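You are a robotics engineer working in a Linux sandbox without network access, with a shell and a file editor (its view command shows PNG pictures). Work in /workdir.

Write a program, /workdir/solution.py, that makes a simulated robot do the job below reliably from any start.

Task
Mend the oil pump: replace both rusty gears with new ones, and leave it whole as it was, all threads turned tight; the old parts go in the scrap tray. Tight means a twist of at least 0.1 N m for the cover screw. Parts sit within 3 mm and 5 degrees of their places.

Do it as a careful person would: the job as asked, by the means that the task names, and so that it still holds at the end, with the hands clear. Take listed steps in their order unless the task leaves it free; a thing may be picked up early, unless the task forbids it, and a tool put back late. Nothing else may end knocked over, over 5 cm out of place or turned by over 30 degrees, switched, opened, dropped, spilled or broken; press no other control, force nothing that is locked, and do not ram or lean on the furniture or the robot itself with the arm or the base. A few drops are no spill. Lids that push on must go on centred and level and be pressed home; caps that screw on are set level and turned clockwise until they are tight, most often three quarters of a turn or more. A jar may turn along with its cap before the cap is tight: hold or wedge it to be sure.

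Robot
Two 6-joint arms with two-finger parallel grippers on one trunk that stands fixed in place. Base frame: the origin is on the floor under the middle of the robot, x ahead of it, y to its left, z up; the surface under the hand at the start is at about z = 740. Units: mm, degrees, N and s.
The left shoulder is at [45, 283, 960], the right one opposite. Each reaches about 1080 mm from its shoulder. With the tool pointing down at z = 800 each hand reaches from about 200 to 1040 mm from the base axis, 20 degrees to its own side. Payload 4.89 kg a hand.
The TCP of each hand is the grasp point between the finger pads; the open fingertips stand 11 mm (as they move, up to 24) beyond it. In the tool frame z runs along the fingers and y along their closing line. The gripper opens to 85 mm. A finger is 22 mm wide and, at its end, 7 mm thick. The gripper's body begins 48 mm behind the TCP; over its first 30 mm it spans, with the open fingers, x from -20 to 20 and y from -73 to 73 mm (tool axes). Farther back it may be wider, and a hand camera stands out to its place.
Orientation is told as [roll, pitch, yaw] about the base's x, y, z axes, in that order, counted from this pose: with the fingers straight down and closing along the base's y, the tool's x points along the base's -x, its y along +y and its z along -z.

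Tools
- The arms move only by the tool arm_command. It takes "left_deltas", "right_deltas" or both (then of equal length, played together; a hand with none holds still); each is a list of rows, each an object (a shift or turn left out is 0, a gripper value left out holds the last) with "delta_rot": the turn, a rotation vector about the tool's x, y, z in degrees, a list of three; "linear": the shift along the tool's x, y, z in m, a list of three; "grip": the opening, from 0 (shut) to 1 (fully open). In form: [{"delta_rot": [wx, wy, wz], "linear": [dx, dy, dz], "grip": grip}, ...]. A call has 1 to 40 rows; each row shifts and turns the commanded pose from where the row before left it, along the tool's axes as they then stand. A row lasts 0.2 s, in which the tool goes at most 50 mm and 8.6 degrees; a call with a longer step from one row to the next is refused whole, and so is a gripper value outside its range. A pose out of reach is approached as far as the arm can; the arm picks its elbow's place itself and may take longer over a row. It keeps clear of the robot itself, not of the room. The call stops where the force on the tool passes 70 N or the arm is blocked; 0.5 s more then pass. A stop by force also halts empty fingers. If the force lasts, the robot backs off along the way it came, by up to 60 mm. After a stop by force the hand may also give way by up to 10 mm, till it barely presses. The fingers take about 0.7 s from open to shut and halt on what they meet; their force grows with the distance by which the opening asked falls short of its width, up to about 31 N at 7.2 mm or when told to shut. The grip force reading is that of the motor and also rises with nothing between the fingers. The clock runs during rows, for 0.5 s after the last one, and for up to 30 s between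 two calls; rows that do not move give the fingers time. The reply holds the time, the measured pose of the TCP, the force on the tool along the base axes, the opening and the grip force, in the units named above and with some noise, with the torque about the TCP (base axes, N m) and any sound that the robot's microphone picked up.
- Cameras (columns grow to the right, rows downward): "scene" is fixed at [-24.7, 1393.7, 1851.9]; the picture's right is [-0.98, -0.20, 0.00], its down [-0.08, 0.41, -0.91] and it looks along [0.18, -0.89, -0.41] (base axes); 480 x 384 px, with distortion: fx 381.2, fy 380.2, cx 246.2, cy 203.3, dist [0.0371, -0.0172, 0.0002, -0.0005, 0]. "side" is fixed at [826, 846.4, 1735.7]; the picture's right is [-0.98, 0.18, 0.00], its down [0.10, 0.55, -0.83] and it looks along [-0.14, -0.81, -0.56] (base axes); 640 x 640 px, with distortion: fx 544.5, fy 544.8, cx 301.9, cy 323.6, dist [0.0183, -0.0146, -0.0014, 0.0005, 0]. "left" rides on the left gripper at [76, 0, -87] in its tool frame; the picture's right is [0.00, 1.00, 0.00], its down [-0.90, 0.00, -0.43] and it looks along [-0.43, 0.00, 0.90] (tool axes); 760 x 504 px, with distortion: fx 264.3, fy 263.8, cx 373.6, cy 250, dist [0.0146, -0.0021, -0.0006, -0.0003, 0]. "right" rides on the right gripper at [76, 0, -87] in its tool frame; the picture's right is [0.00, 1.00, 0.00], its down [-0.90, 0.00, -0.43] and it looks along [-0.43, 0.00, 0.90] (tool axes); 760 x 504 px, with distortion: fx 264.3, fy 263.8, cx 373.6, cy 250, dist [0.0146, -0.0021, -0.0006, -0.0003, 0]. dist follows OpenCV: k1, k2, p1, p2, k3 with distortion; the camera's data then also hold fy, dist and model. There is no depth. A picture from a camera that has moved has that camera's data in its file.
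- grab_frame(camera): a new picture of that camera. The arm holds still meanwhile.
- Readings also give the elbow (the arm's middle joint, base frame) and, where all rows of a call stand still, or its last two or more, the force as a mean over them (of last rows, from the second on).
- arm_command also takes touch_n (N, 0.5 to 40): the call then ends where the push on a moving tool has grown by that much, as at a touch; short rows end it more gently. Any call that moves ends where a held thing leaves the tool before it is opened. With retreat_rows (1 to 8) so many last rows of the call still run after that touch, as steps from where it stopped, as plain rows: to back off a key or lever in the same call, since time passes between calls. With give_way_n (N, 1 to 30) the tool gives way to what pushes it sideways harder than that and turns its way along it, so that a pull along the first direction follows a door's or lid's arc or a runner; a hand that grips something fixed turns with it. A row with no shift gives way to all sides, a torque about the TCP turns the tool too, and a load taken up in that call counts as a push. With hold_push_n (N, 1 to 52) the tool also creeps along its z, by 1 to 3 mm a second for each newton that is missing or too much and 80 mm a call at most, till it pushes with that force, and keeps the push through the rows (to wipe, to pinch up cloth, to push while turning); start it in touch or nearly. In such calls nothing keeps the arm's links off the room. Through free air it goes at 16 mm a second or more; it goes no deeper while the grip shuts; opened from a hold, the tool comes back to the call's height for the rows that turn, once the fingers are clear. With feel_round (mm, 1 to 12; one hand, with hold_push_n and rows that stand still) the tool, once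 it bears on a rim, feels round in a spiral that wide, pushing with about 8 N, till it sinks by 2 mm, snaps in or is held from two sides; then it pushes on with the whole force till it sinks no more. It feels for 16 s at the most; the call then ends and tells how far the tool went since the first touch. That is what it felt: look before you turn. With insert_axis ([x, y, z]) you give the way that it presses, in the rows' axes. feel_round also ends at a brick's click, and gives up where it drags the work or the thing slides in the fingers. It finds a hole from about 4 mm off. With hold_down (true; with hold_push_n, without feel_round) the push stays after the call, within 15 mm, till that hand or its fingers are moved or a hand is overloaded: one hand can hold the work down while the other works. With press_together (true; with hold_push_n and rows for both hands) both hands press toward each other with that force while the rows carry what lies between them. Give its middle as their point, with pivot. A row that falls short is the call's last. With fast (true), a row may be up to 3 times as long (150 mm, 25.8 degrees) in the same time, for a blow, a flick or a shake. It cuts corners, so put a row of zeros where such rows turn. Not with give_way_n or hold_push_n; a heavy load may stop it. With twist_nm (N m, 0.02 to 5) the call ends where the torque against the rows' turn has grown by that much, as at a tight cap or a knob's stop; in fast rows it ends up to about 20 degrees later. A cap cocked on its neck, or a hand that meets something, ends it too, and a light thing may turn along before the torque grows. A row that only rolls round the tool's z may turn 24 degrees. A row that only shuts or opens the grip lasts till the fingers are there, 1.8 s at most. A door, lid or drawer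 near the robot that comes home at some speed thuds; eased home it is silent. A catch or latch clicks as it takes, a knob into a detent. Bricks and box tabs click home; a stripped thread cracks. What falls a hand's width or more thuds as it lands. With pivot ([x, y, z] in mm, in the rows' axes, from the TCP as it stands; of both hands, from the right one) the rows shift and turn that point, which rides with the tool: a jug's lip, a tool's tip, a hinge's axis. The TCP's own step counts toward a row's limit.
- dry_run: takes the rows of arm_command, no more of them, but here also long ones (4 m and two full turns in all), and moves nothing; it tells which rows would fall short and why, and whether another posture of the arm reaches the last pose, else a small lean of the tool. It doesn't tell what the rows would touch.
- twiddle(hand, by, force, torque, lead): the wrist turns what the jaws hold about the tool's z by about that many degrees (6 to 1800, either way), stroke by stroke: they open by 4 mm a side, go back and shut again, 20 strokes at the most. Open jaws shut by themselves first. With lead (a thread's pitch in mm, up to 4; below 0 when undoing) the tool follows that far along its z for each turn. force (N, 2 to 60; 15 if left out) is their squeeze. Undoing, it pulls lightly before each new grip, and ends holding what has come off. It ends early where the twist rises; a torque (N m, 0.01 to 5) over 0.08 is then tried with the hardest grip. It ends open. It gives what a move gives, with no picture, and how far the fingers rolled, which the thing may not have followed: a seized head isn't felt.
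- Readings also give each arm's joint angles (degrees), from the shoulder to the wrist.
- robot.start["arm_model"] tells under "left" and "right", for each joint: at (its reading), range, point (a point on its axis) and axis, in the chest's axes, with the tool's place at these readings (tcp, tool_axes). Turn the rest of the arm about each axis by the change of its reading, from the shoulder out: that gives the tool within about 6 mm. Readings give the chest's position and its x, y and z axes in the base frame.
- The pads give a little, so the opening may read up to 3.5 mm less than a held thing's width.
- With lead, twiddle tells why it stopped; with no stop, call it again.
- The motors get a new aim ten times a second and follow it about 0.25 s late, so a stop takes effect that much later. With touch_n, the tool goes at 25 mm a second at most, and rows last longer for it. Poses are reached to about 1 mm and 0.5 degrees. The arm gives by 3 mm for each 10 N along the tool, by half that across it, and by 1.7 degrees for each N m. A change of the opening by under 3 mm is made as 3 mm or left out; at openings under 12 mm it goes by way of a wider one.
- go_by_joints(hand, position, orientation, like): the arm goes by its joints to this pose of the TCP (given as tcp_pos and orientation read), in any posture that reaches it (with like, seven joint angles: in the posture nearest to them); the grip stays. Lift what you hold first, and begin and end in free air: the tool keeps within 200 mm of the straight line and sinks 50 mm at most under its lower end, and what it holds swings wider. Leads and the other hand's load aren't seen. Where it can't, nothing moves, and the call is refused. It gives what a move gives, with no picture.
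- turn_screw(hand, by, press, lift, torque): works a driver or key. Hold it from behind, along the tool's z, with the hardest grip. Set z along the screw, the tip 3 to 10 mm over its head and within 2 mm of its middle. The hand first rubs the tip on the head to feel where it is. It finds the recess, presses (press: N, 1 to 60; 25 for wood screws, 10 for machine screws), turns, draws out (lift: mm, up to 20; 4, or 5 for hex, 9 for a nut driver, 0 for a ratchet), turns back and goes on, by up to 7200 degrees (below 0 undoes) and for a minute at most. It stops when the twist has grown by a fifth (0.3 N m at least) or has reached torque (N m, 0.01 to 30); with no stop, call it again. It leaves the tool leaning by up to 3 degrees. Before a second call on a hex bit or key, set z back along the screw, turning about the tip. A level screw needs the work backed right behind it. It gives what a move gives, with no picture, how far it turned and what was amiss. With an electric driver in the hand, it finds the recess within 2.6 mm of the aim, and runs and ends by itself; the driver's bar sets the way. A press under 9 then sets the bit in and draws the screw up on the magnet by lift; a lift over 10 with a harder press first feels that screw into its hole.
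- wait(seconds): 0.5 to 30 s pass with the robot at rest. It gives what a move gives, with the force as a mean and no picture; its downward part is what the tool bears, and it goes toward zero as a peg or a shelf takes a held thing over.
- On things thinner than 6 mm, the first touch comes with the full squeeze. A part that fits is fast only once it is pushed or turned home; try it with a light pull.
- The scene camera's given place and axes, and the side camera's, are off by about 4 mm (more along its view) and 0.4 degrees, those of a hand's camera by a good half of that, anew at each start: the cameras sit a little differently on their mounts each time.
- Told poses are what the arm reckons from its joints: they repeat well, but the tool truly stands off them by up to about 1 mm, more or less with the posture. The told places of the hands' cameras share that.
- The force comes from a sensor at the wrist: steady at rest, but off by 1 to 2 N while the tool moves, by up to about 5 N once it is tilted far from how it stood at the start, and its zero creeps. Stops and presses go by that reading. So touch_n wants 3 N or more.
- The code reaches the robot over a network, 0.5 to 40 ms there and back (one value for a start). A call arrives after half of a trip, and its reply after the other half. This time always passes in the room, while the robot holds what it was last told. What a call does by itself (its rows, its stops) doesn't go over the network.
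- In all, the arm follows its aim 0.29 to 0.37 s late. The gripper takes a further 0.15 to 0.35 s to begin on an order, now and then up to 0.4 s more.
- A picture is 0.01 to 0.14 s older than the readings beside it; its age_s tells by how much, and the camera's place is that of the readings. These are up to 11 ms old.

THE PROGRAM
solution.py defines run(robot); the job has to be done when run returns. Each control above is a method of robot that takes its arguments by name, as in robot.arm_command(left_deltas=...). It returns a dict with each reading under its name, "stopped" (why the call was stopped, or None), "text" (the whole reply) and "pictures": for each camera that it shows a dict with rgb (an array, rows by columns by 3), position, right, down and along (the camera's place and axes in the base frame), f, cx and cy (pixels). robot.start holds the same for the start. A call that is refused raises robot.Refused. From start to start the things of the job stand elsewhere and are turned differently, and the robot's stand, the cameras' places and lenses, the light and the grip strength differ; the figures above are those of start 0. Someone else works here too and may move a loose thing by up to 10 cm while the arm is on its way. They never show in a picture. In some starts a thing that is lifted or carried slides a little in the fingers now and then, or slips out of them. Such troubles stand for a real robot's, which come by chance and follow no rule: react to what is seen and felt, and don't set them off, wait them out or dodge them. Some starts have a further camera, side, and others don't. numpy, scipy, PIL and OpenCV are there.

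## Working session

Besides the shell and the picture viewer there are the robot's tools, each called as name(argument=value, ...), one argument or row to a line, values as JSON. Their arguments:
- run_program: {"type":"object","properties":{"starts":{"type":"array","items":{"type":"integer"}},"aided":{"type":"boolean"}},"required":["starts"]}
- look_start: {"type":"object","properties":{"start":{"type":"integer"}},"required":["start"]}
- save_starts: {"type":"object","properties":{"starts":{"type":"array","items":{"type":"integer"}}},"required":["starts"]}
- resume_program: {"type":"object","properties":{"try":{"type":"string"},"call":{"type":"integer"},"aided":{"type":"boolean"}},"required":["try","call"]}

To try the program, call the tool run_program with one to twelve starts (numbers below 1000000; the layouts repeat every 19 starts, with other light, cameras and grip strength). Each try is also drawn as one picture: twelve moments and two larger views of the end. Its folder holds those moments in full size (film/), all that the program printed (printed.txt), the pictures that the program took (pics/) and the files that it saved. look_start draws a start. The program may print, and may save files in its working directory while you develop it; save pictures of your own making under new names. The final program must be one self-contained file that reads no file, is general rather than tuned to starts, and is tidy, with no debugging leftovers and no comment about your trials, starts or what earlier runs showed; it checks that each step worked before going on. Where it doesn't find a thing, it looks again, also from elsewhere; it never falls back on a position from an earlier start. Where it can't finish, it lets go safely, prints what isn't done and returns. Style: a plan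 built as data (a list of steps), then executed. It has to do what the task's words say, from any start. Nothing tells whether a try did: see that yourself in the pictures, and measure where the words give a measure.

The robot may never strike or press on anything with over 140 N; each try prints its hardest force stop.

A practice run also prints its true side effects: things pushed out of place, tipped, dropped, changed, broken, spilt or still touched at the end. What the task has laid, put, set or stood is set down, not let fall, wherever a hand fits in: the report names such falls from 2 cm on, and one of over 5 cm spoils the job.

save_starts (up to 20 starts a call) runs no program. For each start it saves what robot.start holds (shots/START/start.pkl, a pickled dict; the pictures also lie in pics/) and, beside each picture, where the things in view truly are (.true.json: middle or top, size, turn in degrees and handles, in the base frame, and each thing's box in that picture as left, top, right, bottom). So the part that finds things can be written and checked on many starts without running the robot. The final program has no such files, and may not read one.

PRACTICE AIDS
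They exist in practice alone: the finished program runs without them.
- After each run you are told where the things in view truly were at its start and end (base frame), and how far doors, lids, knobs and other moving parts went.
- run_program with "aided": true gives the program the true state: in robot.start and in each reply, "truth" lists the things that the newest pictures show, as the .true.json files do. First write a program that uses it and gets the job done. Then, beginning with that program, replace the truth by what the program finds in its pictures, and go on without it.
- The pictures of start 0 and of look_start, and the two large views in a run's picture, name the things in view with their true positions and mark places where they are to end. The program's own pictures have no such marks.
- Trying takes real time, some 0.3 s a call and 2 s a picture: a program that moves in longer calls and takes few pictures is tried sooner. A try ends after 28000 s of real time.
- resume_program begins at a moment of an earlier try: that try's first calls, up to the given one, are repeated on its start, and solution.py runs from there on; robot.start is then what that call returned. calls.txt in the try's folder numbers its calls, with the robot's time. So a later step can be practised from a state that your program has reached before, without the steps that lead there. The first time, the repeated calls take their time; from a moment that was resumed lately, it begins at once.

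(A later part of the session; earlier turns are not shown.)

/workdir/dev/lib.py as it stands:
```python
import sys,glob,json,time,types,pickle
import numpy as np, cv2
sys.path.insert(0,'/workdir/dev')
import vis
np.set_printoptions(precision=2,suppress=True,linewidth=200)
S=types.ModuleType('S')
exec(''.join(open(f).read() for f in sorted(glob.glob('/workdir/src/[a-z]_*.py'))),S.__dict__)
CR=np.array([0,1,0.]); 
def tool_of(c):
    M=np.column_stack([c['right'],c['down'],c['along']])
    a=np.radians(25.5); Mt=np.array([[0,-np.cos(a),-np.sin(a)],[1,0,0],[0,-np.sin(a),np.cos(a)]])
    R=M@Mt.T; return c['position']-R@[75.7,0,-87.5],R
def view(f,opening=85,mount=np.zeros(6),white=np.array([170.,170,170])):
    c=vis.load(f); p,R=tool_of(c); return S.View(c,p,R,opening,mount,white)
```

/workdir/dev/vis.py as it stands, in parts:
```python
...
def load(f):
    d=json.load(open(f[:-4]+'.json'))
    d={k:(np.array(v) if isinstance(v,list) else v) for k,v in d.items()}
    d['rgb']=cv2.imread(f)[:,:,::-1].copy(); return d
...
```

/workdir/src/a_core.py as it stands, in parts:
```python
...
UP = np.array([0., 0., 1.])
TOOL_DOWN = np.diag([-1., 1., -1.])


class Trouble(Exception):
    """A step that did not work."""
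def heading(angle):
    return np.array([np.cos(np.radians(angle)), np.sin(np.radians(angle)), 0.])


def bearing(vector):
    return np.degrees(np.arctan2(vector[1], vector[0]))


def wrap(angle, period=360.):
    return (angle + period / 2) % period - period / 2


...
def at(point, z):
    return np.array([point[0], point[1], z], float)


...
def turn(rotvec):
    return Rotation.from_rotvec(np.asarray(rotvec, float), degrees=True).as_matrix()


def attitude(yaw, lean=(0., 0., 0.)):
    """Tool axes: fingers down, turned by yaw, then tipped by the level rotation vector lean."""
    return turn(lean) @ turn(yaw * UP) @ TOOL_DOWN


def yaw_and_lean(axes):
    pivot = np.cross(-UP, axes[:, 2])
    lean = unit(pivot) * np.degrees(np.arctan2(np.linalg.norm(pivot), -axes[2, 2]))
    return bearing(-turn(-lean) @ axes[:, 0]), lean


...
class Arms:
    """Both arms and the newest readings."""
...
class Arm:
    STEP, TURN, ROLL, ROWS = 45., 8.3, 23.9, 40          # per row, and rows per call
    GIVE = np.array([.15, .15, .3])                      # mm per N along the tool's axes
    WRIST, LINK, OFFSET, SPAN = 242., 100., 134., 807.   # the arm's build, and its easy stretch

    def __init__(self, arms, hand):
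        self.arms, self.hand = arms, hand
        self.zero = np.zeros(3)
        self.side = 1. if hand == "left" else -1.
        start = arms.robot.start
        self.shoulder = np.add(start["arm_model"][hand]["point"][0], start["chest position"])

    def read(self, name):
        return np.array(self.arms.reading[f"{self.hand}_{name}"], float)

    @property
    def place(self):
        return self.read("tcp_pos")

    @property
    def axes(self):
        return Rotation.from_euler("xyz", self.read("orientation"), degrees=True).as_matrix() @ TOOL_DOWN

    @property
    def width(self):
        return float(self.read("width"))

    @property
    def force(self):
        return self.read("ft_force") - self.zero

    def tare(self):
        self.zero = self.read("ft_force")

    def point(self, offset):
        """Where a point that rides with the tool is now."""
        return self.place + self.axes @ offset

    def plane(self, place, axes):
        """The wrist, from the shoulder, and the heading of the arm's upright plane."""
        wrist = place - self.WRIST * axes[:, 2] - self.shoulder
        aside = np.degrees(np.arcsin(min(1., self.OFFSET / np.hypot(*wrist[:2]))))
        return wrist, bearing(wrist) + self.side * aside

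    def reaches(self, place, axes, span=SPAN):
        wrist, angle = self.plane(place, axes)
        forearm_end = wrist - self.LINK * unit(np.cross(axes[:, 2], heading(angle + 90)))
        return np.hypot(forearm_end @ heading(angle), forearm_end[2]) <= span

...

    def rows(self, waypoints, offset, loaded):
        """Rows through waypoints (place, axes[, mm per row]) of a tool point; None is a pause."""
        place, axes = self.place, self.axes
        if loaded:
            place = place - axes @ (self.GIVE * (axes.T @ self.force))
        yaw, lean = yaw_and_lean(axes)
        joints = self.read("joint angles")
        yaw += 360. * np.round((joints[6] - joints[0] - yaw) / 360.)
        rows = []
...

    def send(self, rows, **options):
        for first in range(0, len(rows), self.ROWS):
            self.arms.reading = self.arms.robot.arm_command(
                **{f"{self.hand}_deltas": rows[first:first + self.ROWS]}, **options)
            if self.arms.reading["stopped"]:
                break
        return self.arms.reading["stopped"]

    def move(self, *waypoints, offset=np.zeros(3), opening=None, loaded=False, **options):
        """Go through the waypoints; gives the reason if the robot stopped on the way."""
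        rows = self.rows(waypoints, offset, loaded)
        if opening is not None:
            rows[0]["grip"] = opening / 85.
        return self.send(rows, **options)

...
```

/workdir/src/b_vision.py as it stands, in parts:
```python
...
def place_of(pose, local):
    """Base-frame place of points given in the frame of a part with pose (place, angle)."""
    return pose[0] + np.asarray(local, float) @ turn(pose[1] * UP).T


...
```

```bash
cd /workdir && cat runs/017_start19/truth.json | python3 -c "
import json,sys
for t in json.load(sys.stdin): print(t)" | cut -c1-330; cat runs/017_start19/printed.txt | tail -40 | cut -c1-260; ls runs/017_start19 runs/017_start19/pics runs/016_start0/pics | head -120; nproc; free -g
```

```text
{'name': 'new gear', 'centre': [673.0, 69.0, 768.0], 'size': [36.0, 34.0, 56.0], 'yaw': 162.0, 'tilt': 0, 'foot_top_z': [740.0, 796.0]}
{'name': 'new gear', 'centre': [1073.0, 183.0, 768.0], 'size': [36.0, 34.0, 56.0], 'yaw': 25.0, 'tilt': 0, 'foot_top_z': [740.0, 796.0]}
{'name': 'pump cover', 'centre': [796.0, 33.0, 810.0], 'size': [98.0, 64.0, 24.0], 'yaw': -135.0, 'tilt': 0, 'foot_top_z': [798.0, 822.0]}
{'name': 'cover screw', 'centre': [808.0, 77.0, 800.0], 'size': [11.0, 11.0, 20.0], 'yaw': -135.0, 'tilt': 0, 'foot_top_z': [790.0, 810.0]}
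{'name': 'cover screw', 'centre': [841.0, 45.0, 800.0], 'size': [11.0, 11.0, 20.0], 'yaw': -135.0, 'tilt': 0, 'foot_top_z': [790.0, 810.0]}
{'name': 'cover screw', 'centre': [768.0, 4.0, 800.0], 'size': [11.0, 11.0, 20.0], 'yaw': -135.0, 'tilt': 0, 'foot_top_z': [790.0, 810.0]}
{'name': 'leaflet', 'centre': [943.0, -101.0, 873.0], 'size': [420.0, 193.0, 265.0], 'yaw': -137.0, 'tilt': 0, 'foot_top_z': [740.0, 1005.0]}
{'name': 'screw block', 'centre': [739.0, 163.0, 747.0], 'size': [124.0, 40.0, 14.0], 'yaw': -142.0, 'tilt': 0, 'foot_top_z': [740.0, 754.0]}
{'name': 'scrap tray', 'centre': [618.0, -88.0, 755.0], 'size': [110.0, 150.0, 30.0], 'yaw': -163.0, 'tilt': 0, 'foot_top_z': [740.0, 770.0]}
{'name': 'gear block', 'centre': [950.0, 130.0, 755.0], 'size': [124.0, 56.0, 30.0], 'yaw': -144.0, 'tilt': 0, 'foot_top_z': [740.0, 770.0]}
{'name': 'stubby screwdriver', 'centre': [869.0, 266.0, 756.0], 'size': [95.0, 36.0, 33.0], 'yaw': -140.0, 'tilt': 0, 'foot_top_z': [740.0, 773.0], 'handles': [[888.0, 282.0, 756.0]]}
{'name': 'pin drawer', 'centre': [511.0, -624.0, 779.0], 'handles': [[361.0, -474.0, 802.0]], 'moves': 'slides', 'axis': [-0.71, 0.71, 0.0], 'now': 0.0, 'shut_open': [0.0, 326.0]}
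{'name': 'rod heater timer', 'centre': [871.0, -693.0, 1050.0], 'handles': [[864.0, -686.0, 1050.0]], 'moves': 'turns', 'axis': [0.71, -0.71, 0.0], 'pivot': [880.0, -703.0, 1050.0], 'now': 0.0, 'shut_open': [0.0, 90.0]}
{'name': 'precombustion cup', 'centre': [1011.0, 404.0, 749.0], 'size': [28.0, 32.0, 18.0], 'yaw': -75.0, 'tilt': 0, 'foot_top_z': [740.0, 758.0]}
{'name': 'precombustion cup', 'centre': [1065.0, 443.0, 749.0], 'size': [28.0, 32.0, 18.0], 'yaw': -155.0, 'tilt': 0, 'foot_top_z': [740.0, 758.0]}
{'name': 'precombustion cup', 'centre': [1101.0, 496.0, 749.0], 'size': [28.0, 32.0, 18.0], 'yaw': -100.0, 'tilt': 0, 'foot_top_z': [740.0, 758.0]}
{'name': 'small exhaust valve', 'centre': [1200.0, 547.0, 795.0], 'size': [28.0, 28.0, 98.0], 'yaw': -135.0, 'tilt': 0, 'foot_top_z': [746.0, 844.0]}
{'name': 'leaflet', 'centre': [1381.0, 302.0, 873.0], 'size': [420.0, 193.0, 265.0], 'yaw': -135.0, 'tilt': 0, 'foot_top_z': [740.0, 1005.0]}
2.3 [ 755.5    3.6 1032.7] [ -0.1   0.1 -45. ] None
4.0 [701.2 -54.6 912.8] [  0.1  -0.2 -44.9] None
6.0 [869.6 114.  912.6] [  0.   -0.2 -44.9] None
7.9 [992.  274.3 916.4] [  6.8  -8.8 -45.7] None
12.0 [795.7  33.4 869.8] [-1.000e-01 -5.000e-01 -1.351e+02]
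15.1 [795.6  33.3 870.1] [  0.    0.1 -44.9]
18.2 [795.5  33.3 869.8] [-0.1  0.  45.1]
21.2 [796.1  33.1 869.9] [  0.    0.  134.8]
gear 30 31.6 [ 7.69403962 -9.39124354 -0.5       ] [  -0.2   29.9 -175.8] [  24.4   34.8    0.   101.8  163.3  104.  -154.7]
gear 45 36.0 [ 0.07151081 -0.41693513 -0.6       ] [   0.    44.8 -161.2] [  10.6   81.5    0.    16.9  139.2  110.2 -158.2]
real 57.2763466835022
runs/016_start0/pics:
172_left.json
172_left.png
173_left.json
173_left.png
179_left.json
179_left.png
181_left.json
181_left.png
231_left.json
231_left.png

runs/017_start19:
calls.txt
film
film.png
pics
printed.txt
solution.py
truth.json

runs/017_start19/pics:
000_left.json
000_left.png
000_right.json
000_right.png
000_scene.json
000_scene.png
000_side.json
000_side.png
002_left.json
002_left.png
004_left.json
004_left.png
007_left.json
007_left.png
009_left.json
009_left.png
013_left.json
013_left.png
015_left.json
015_left.png
018_left.json
018_left.png
020_left.json
020_left.png
024_left.json
024_left.png
028_left.json
028_left.png
031_left.json
031_left.png
2
               total        used        free      shared  buff/cache   available
Mem:               3           0           3           0           0           3
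Swap:              0           0           0
```

View /workdir/start0/pics/000_side.png

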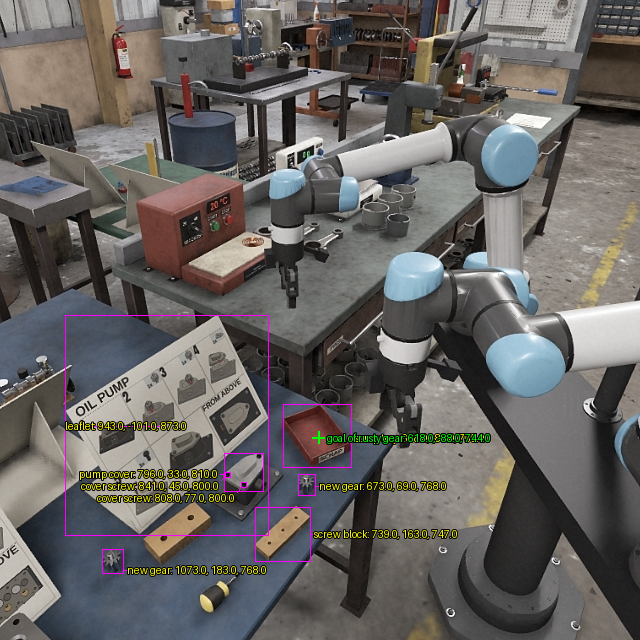

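```bash
cd /workdir && ls runs/015_start0/pics runs/014_start0/pics runs/006_start0/pics | grep png | tr '\n' ' '; cat dev/mont.py; python3 dev/mont.py /tmp/m.png 2 1 runs/015_start0/pics/165_left.png runs/015_start0/pics/168_left.png runs/016_start0/pics/181_left.png runs/017_start19/pics/028_left.png
```

```text
000_left.png 000_right.png 000_scene.png 000_side.png 002_left.png 006_left.png 011_left.png 014_right.png 015_side.png 017_right.png 020_right.png 021_left.png 023_side.png 027_left.png 029_left.png 030_right.png 032_right.png 033_left.png 035_right.png 036_side.png 041_left.png 076_left.png 116_left.png 122_right.png 124_right.png 126_left.png 129_right.png 132_left.png 116_left.png 128_left.png 142_left.png 147_left.png 154_left.png 155_side.png 156_right.png 159_left.png 161_left.png 163_left.png 165_left.png 168_left.png 170_left.png import sys,cv2,numpy as np
# usage: mont.py out cols scale [crop=x0,y0,x1,y1] [rot] files...
a=sys.argv[1:]; out=a[0]; cols=int(a[1]); sc=float(a[2]); a=a[3:]
crop=None; rot=False
if a[0].startswith('crop='): crop=list(map(int,a[0][5:].split(','))); a=a[1:]
if a[0]=='rot': rot=True; a=a[1:]
ims=[]
for f in a:
    im=cv2.imread(f)
    if crop: im=im[crop[1]:crop[3],crop[0]:crop[2]]
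    if rot: im=im[::-1,::-1]
    im=cv2.resize(im,None,fx=sc,fy=sc,interpolation=cv2.INTER_CUBIC if sc>=1 else cv2.INTER_AREA)
    cv2.putText(im,'/'.join(f.split('/')[-3::2])[-28:],(3,12),0,0.4,(0,255,255),1)
    ims.append(im)
h=max(i.shape[0] for i in ims); w=max(i.shape[1] for i in ims)
ims=[np.pad(i,((0,h-i.shape[0]),(0,w-i.shape[1]),(0,0))) for i in ims]
while len(ims)%cols: ims.append(np.zeros_like(ims[0]))
cv2.imwrite(out,np.vstack([np.hstack(ims[i:i+cols]) for i in range(0,len(ims),cols)]))
```

View /tmp/m.png

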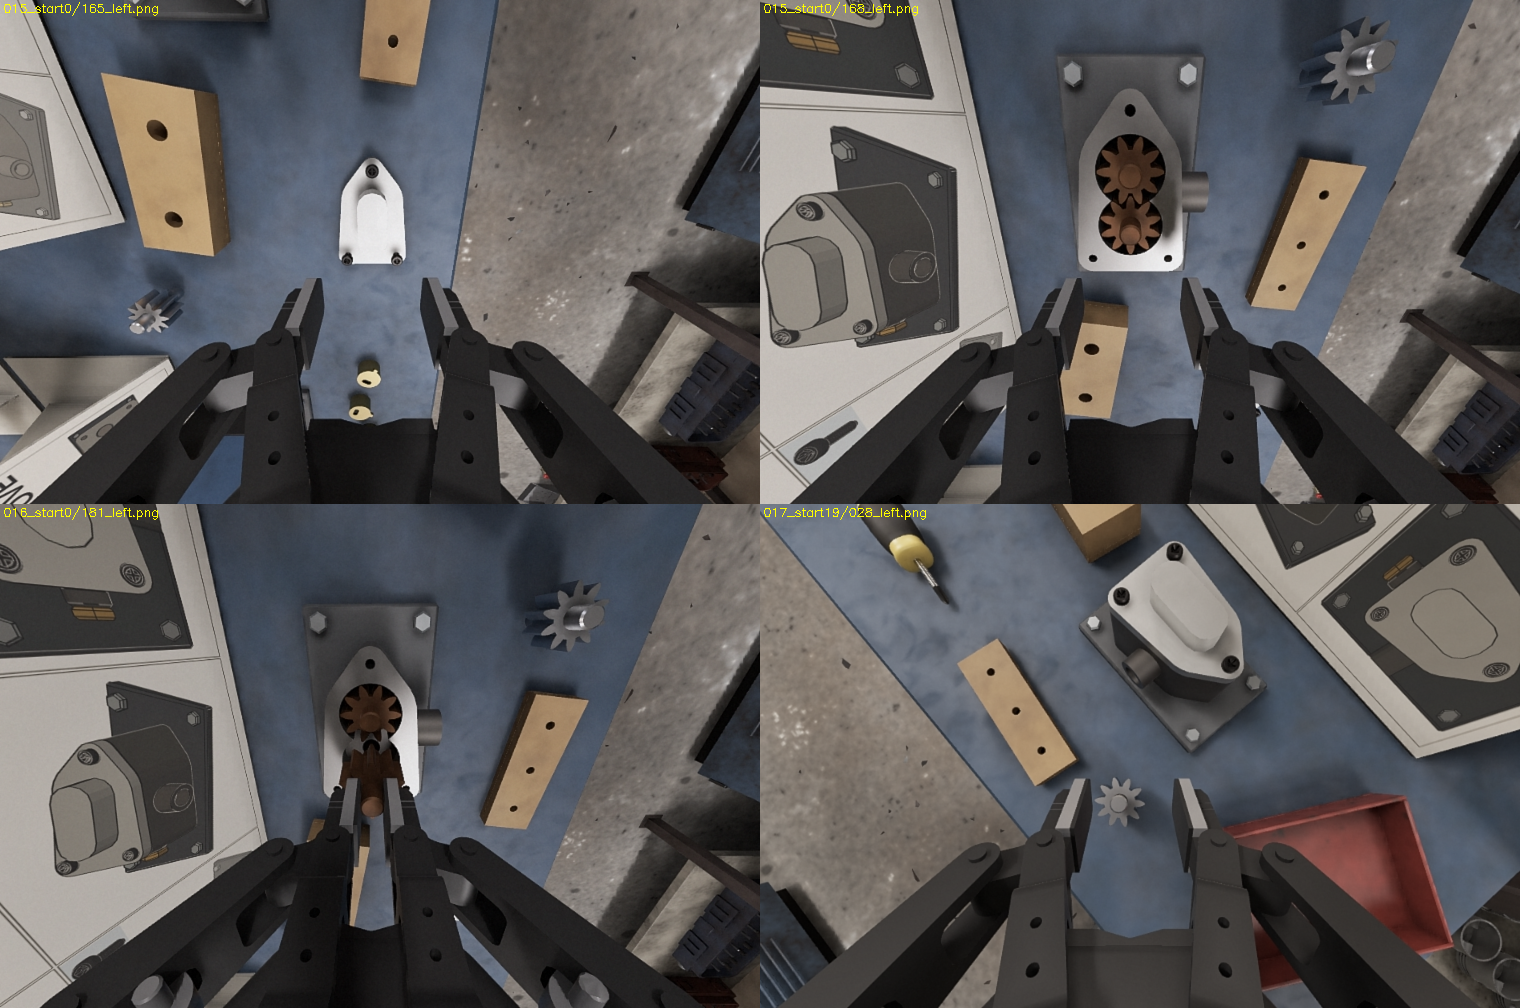

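```bash
cd /workdir && python3 dev/mont.py /tmp/m.png 2 1 runs/006_start0/pics/033_left.png runs/006_start0/pics/041_left.png runs/006_start0/pics/035_right.png runs/006_start0/pics/017_right.png; python3 dev/mont.py /tmp/m2.png 3 4 crop=315,170,435,330 runs/006_start0/pics/033_left.png runs/006_start0/pics/041_left.png runs/015_start0/pics/128_left.png
```

```text
(no output)
```

View /tmp/m.png

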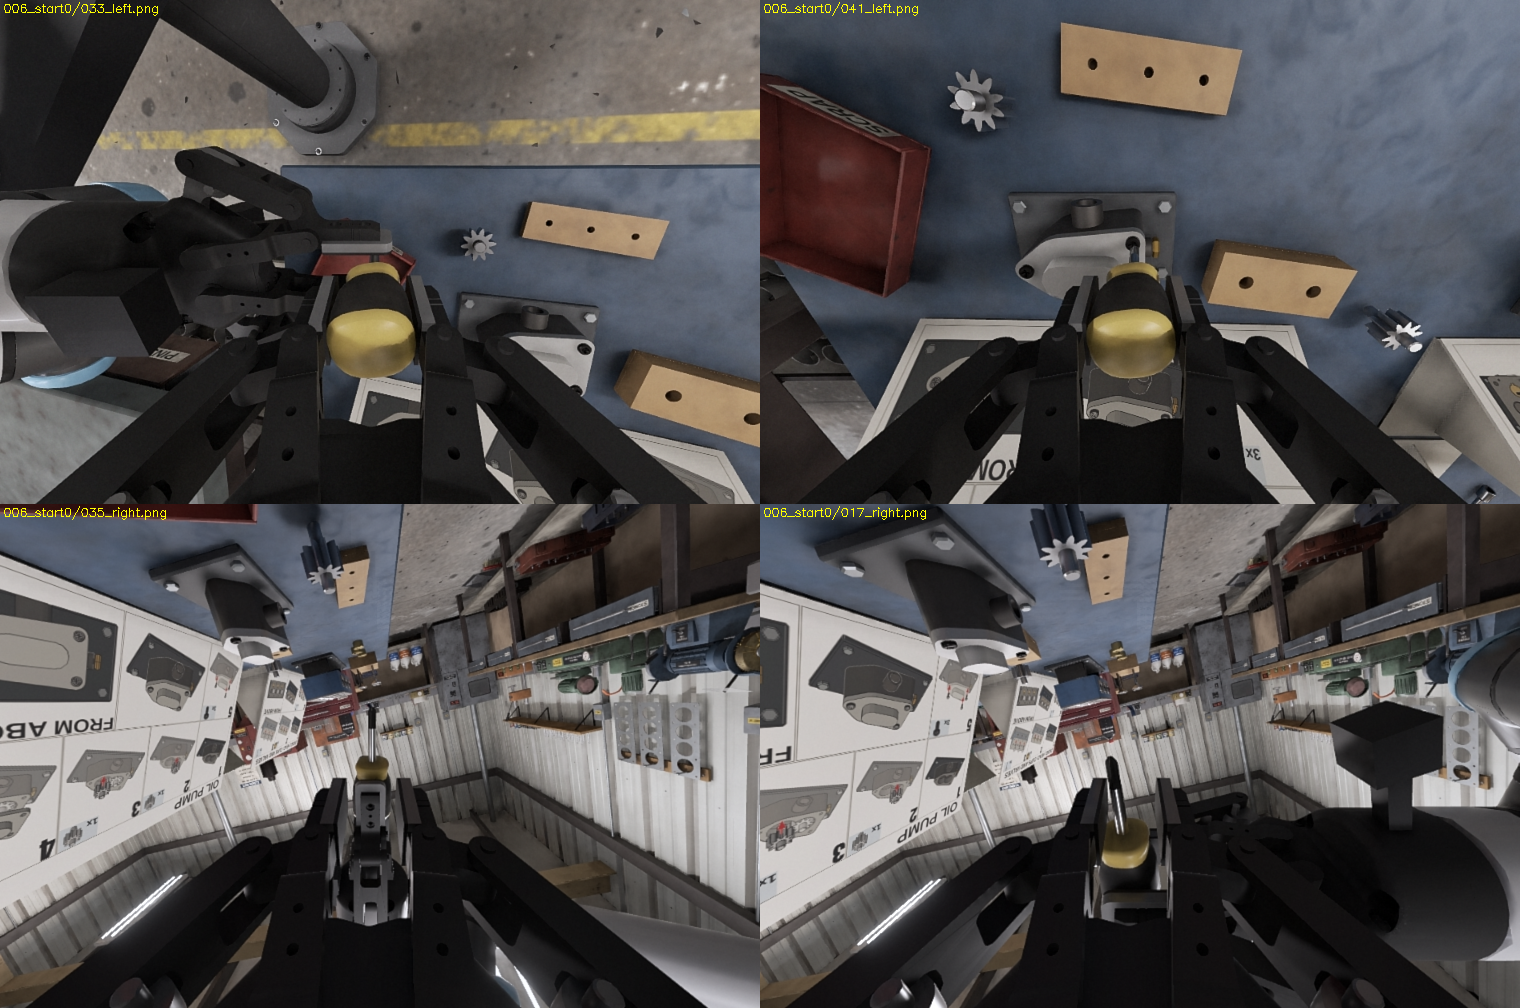

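View /tmp/m2.png

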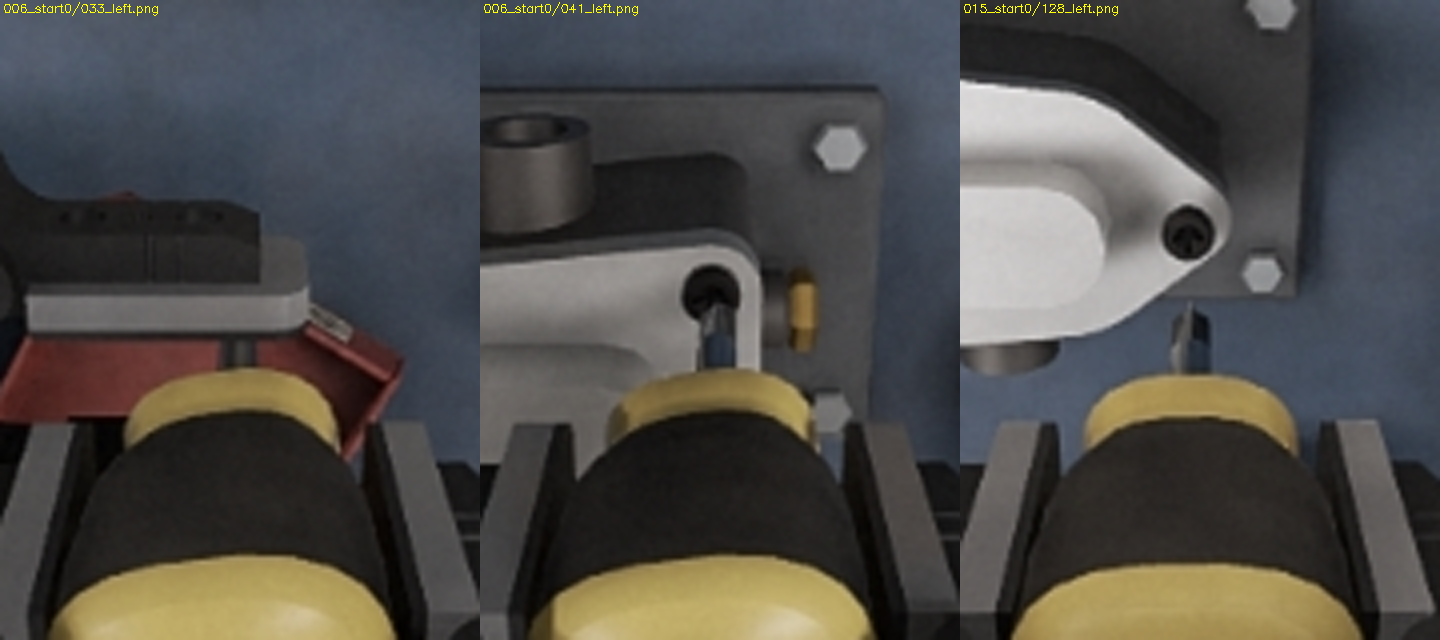

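```bash
cd /workdir && python3 - <<'E'
import re
s=open('src/a_core.py').read()
old=s[s.index("    def rows(self"):s.index("    def send(self")]
new='''    def grasp(self, point, yaw, tilt=0.):
        """A TCP pose with the pads on both sides of point and their lower corners at its height.
        The hand tilts about its closing line by tilt, or by more if it takes that to get there."""
        way = 1. if tilt or heading(yaw) @ (point - self.shoulder) < 0 else -1.
        for angle in np.arange(tilt, 51., 2.5):
            axes = attitude(yaw) @ turn([0., way * angle, 0.])
            corner = point + way * np.interp(angle, [0., 30.], [self.PAD, 3.]) * heading(yaw)
            place = corner - axes @ [-way * self.PAD, 0., self.FINGER]
            if self.reaches(place, axes) and self.reaches(at(place, CLEAR), axes):
                return place, axes
        raise Trouble("a thing is out of reach")

    def rows(self, waypoints, offset, loaded):
        """Rows through waypoints (place, axes[, pace]) of a tool point; None is a pause."""
        place, axes = self.place, self.axes
        if loaded:
            place = place - axes @ (self.GIVE * (axes.T @ self.force))
        yaw, lean = yaw_and_lean(axes)
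        joints = self.read("joint angles")
        yaw += 360. * np.round((self.side * (joints[6] - joints[0]) - yaw) / 360.)
        rows = []

        def only_rolls(goal, goal_lean):
            return np.linalg.norm(goal_lean - lean) < 1e-6 and np.linalg.norm(goal - place - axes @ offset) < 3.

        def segment(goal, goal_yaw, goal_lean, pace):
            nonlocal place, axes, yaw, lean
            start, rolls = place + axes @ offset, only_rolls(goal, goal_lean)
            swing = np.hypot(goal_yaw - yaw, np.linalg.norm(goal_lean - lean))
            way = np.linalg.norm(goal - start) + np.radians(swing) * np.linalg.norm(offset[:2] if rolls else offset)
            count = int(np.ceil(max(way / self.STEP / pace, swing / (self.ROLL if rolls else self.TURN) / pace, 1.)))
            for share in np.arange(1, count + 1) / count:
                new_axes = attitude(yaw + share * (goal_yaw - yaw), lean + share * (goal_lean - lean))
                new_place = start + share * (goal - start) - new_axes @ offset
                spin = Rotation.from_matrix(axes.T @ new_axes).as_rotvec(degrees=True)
                rows.append({"linear": (axes.T @ (new_place - place) / 1000.).tolist(),
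                             "delta_rot": np.round(spin, 5).tolist()})
                place, axes = new_place, new_axes
            yaw, lean = goal_yaw, goal_lean

        for waypoint in waypoints:
            if waypoint is None:
                rows.append({})
                continue
            goal, goal_axes = np.asarray(waypoint[0], float), waypoint[1]
            goal_yaw, goal_lean = yaw_and_lean(goal_axes)
            middle = self.plane(goal - goal_axes @ offset, goal_axes)[1]
            goal_yaw = middle + wrap(goal_yaw - middle)
            if abs(goal_yaw - yaw) > 50. and not only_rolls(goal, goal_lean):
                middle = self.plane(place, axes)[1]
                segment(place + axes @ offset, np.clip(goal_yaw, middle - 160., middle + 160.), lean, 1.)
            segment(goal, goal_yaw, goal_lean, waypoint[2] if len(waypoint) > 2 else 1.)
        return rows

'''
s=s.replace(old,new)
s=s.replace('''TOOL_DOWN = np.diag([-1., 1., -1.])
''','''ORIGIN = np.zeros(3)
TOOL_DOWN = np.diag([-1., 1., -1.])
CLEAR = 892.    # with the TCP this high, the hand and its load pass over the parts
''')
s=s.replace('''    WRIST, LINK, OFFSET, SPAN = 242., 100., 134., 807.   # the arm's build, and its easy stretch
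''','''    WRIST, LINK, OFFSET, SPAN = 242., 100., 134., 807.   # the arm's build, and its easy stretch
    FINGER, PAD = 23.5, 11.                              # the fingers' end beyond the TCP; half their width
''')
old=s[s.index("    def move(self"):]
new='''    def push(self, *waypoints, offset=ORIGIN, opening=None, loaded=False, **options):
        """Go through the waypoints; gives the reason if the robot stopped on the way."""
        rows = self.rows(waypoints, offset, loaded)
        if opening is not None:
            rows[0]["grip"] = opening / 85.
        return self.send(rows, **options)

    def move(self, *waypoints, **options):
        """Go through waypoints where nothing should be in the way."""
        stopped = self.push(*waypoints, **options)
        if stopped:
            raise Trouble(f"the {self.hand} hand was stopped: {stopped}")

    def settle(self, point, axes, offset=ORIGIN, within=.4):
        """Take out what the last move left over."""
        for _ in range(2):
            if np.linalg.norm(self.point(offset) - point) <= within:
                break
            self.move((point, axes), offset=offset)

    def grip(self, opening):
        self.send([{"grip": opening / 85.}])
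        return self.width
'''
s=s.replace(old,new)
s=s.replace('''        self.zero = np.zeros(3)
''','''        self.zero, self.zero_twist = np.zeros(3), np.zeros(3)
''')
s=s.replace('''    def tare(self):
        self.zero = self.read("ft_force")
''','''    @property
    def twist(self):
        """How hard the hand turns something clockwise."""
        return -(self.read("ft_torque") - self.zero_twist) @ self.axes[:, 2]

    def tare(self):
        self.zero, self.zero_twist = self.read("ft_force"), self.read("ft_torque")
''')
open('src/a_core.py','w').write(s)
E
python3 - <<'E'
import sys; sys.path.insert(0,'/workdir/dev')
from lib import *
import pickle
st=pickle.load(open(sorted(glob.glob('/workdir/shots/*/start.pkl'))[0],'rb'))
class R: start=st
A=S.Arms(R); L=A.left
print(L.shoulder,A.right.shoulder)
for d in sorted(glob.glob('/workdir/shots/*'),key=lambda d:int(d.split('/')[-1])):
    st=pickle.load(open(d+'/start.pkl','rb'))
    T={}
    for f in glob.glob(d+'/**/*.true.json',recursive=True):
        j=json.load(open(f)); j=j if isinstance(j,list) else j.get('things',j)
        for t in j:
            if 'centre' in t: T[t['name']+str(t['centre'])]=t
    g=lambda n:[t for t in T.values() if t['name'].startswith(n)]
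    if not g('pump'): print(d,'none'); continue
    p=g('pump')[0]; P=(np.array(p['centre']),p['yaw'])
    loc=lambda c:((np.array(c)-P[0])@S.turn(P[1]*S.UP))[:2].round()
    tilt=lambda r:round(np.degrees(np.arccos(-r[1][2,2])),1)
    dr=g('stubby'); tr=g('scrap')
    print(d[-2:],p['centre'][:2],p['yaw'],'R',st['right_tcp_pos'],'cov',tilt(L.grasp(S.at(P[0],808),-135)),'rusty',tilt(L.grasp(S.at(S.place_of(P,S.BORES[0]),800),45)),
      'drv',[(loc(t['centre']),tilt(L.grasp(S.at(t['centre']-26*S.heading(t['yaw']),743),t['yaw']+180))) for t in dr],'tray',[(loc(t['centre']),t['yaw']+135) for t in tr],
      'g',[(loc(t['centre']),tilt(L.grasp(S.at(t['centre'],783),S.bearing(t['centre']-L.shoulder)+212,30))) for t in g('new gear')])
E
```

```text
[ 59.8 419.9 960. ] [  59.8 -420.1  960. ]
/0 [796.0, 33.0] -135.0 R [653.6, -274.4, 1050.8] cov 0.0 rusty 0.0 drv [] tray [(array([211., -40.]), -28.0)] g [(array([  62., -112.]), np.float64(30.0)), (array([-302.,   90.]), np.float64(45.0))]
/1 [761.0, -3.0] -135.0 R [657.8, -313.3, 1105.7] cov 0.0 rusty 0.0 drv [(array([-202.,  -95.]), np.float64(0.0))] tray [(array([177.,  -7.]), -4.0)] g [(array([  5., -70.]), np.float64(30.0)), (array([-299.,    8.]), np.float64(30.0))]
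/2 [761.0, -74.0] -135.0 R [551.3, -264.7, 1057.8] cov 0.0 rusty 0.0 drv [(array([ -88., -109.]), np.float64(0.0))] tray [(array([153., -33.]), -17.0)] g [(array([-328.,   42.]), np.float64(32.5)), (array([  40., -113.]), np.float64(30.0))]
/3 [725.0, -38.0] -135.0 R [513.9, -223.3, 1056.6] cov 0.0 rusty 0.0 drv [(array([-156., -149.]), np.float64(0.0))] tray [(array([185., -80.]), -20.0)] g [(array([ -69., -106.]), np.float64(30.0)), (array([-292.,  -59.]), np.float64(30.0))]
/4 [796.0, 33.0] -135.0 R [663.2, -288.8, 1051.5] cov 0.0 rusty 0.0 drv [(array([-227., -128.]), np.float64(0.0))] tray [(array([182., -85.]), -9.0)] g [(array([-90., -83.]), np.float64(30.0)), (array([ -19., -127.]), np.float64(30.0))]
/5 [725.0, -38.0] -135.0 R [511.7, -228.3, 1077.1] cov 0.0 rusty 0.0 drv [(array([-197., -105.]), np.float64(0.0))] tray [(array([198., -86.]), -1.0)] g [(array([  21., -129.]), np.float64(30.0)), (array([-66., -88.]), np.float64(30.0))]
/6 [725.0, -38.0] -135.0 R [663.2, -243.2, 1019.2] cov 0.0 rusty 0.0 drv [(array([-209., -100.]), np.float64(0.0))] tray [(array([189., -56.]), 8.0)] g [(array([-317.,  123.]), np.float64(40.0)), (array([-78., -97.]), np.float64(30.0))]
/7 [725.0, -38.0] -135.0 R [688.4, -311.7, 1020.6] cov 0.0 rusty 0.0 drv [(array([-171., -120.]), np.float64(0.0))] tray [(array([194., -38.]), 12.0)] g [(array([ -67., -148.]), np.float64(30.0)), (array([  81., -101.]), np.float64(30.0))]
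/8 [796.0, 33.0] -135.0 R [657.6, -175.9, 1002.7] cov 0.0 rusty 0.0 drv [(array([-168., -135.]), np.float64(0.0))] tray [(array([205., -48.]), -14.0)] g [(array([ -36., -131.]), np.float64(30.0)), (array([  22., -148.]), np.float64(30.0))]
/9 [796.0, -38.0] -135.0 R [605.2, -269.8, 1005.6] cov 0.0 rusty 0.0 drv [] tray [(array([199., -63.]), 11.0)] g [(array([ -52., -136.]), np.float64(30.0)), (array([  37., -129.]), np.float64(30.0))]
10 [725.0, -38.0] -135.0 R [684.9, -256.1, 1014.5] cov 0.0 rusty 0.0 drv [(array([-223., -129.]), np.float64(0.0))] tray [(array([208., -42.]), 23.0)] g [(array([-301.,   51.]), np.float64(30.0)), (array([ -69., -105.]), np.float64(30.0))]
11 [761.0, -73.0] -135.0 R [631.0, -342.2, 1024.1] cov 0.0 rusty 0.0 drv [(array([-249., -105.]), np.float64(0.0))] tray [(array([216., -49.]), -26.0)] g [(array([ -69., -129.]), np.float64(30.0)), (array([-313.,   86.]), np.float64(45.0))]
12 [725.0, -38.0] -135.0 R [706.2, -289.5, 1005.1] cov 0.0 rusty 0.0 drv [(array([-221., -127.]), np.float64(0.0))] tray [(array([155., -77.]), -29.0)] g [(array([-101.,  -95.]), np.float64(30.0)), (array([  33., -111.]), np.float64(30.0))]
13 [796.0, -38.0] -135.0 R [645.1, -313.1, 1086.1] cov 0.0 rusty 0.0 drv [] tray [(array([136., -81.]), -14.0)] g [(array([-321.,  -16.]), np.float64(30.0)), (array([ -5., -83.]), np.float64(30.0))]
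14 [796.0, 33.0] -135.0 R [564.5, -265.9, 1030.6] cov 0.0 rusty 0.0 drv [(array([ -54., -115.]), np.float64(0.0))] tray [(array([151., -54.]), -13.0)] g [(array([-52.,  76.]), np.float64(30.0)), (array([-347.,  -25.]), np.float64(30.0))]
15 [796.0, 33.0] -135.0 R [570.8, -186.3, 1045.1] cov 0.0 rusty 0.0 drv [(array([-204., -141.]), np.float64(0.0))] tray [(array([203., -18.]), 7.0)] g [(array([-74., -84.]), np.float64(30.0)), (array([  6., -69.]), np.float64(30.0))]
16 [796.0, 33.0] -135.0 R [595.5, -178.3, 1010.6] cov 0.0 rusty 0.0 drv [(array([-226., -117.]), np.float64(0.0))] tray [(array([156.,  13.]), 2.0)] g [(array([-95.,  69.]), np.float64(30.0)), (array([ -66., -100.]), np.float64(30.0))]
17 [867.0, 33.0] -135.0 R [569.8, -189.3, 1011.9] cov 0.0 rusty 2.5 drv [] tray [(array([167., -92.]), -7.0)] g [(array([  57., -100.]), np.float64(30.0)), (array([ -46., -100.]), np.float64(30.0))]
18 [796.0, -38.0] -135.0 R [672.2, -286.6, 1084.8] cov 0.0 rusty 0.0 drv [(array([-233., -117.]), np.float64(0.0))] tray [(array([ 137., -100.]), -8.0)] g [(array([-99., -78.]), np.float64(30.0)), (array([ -28., -112.]), np.float64(30.0))]
```

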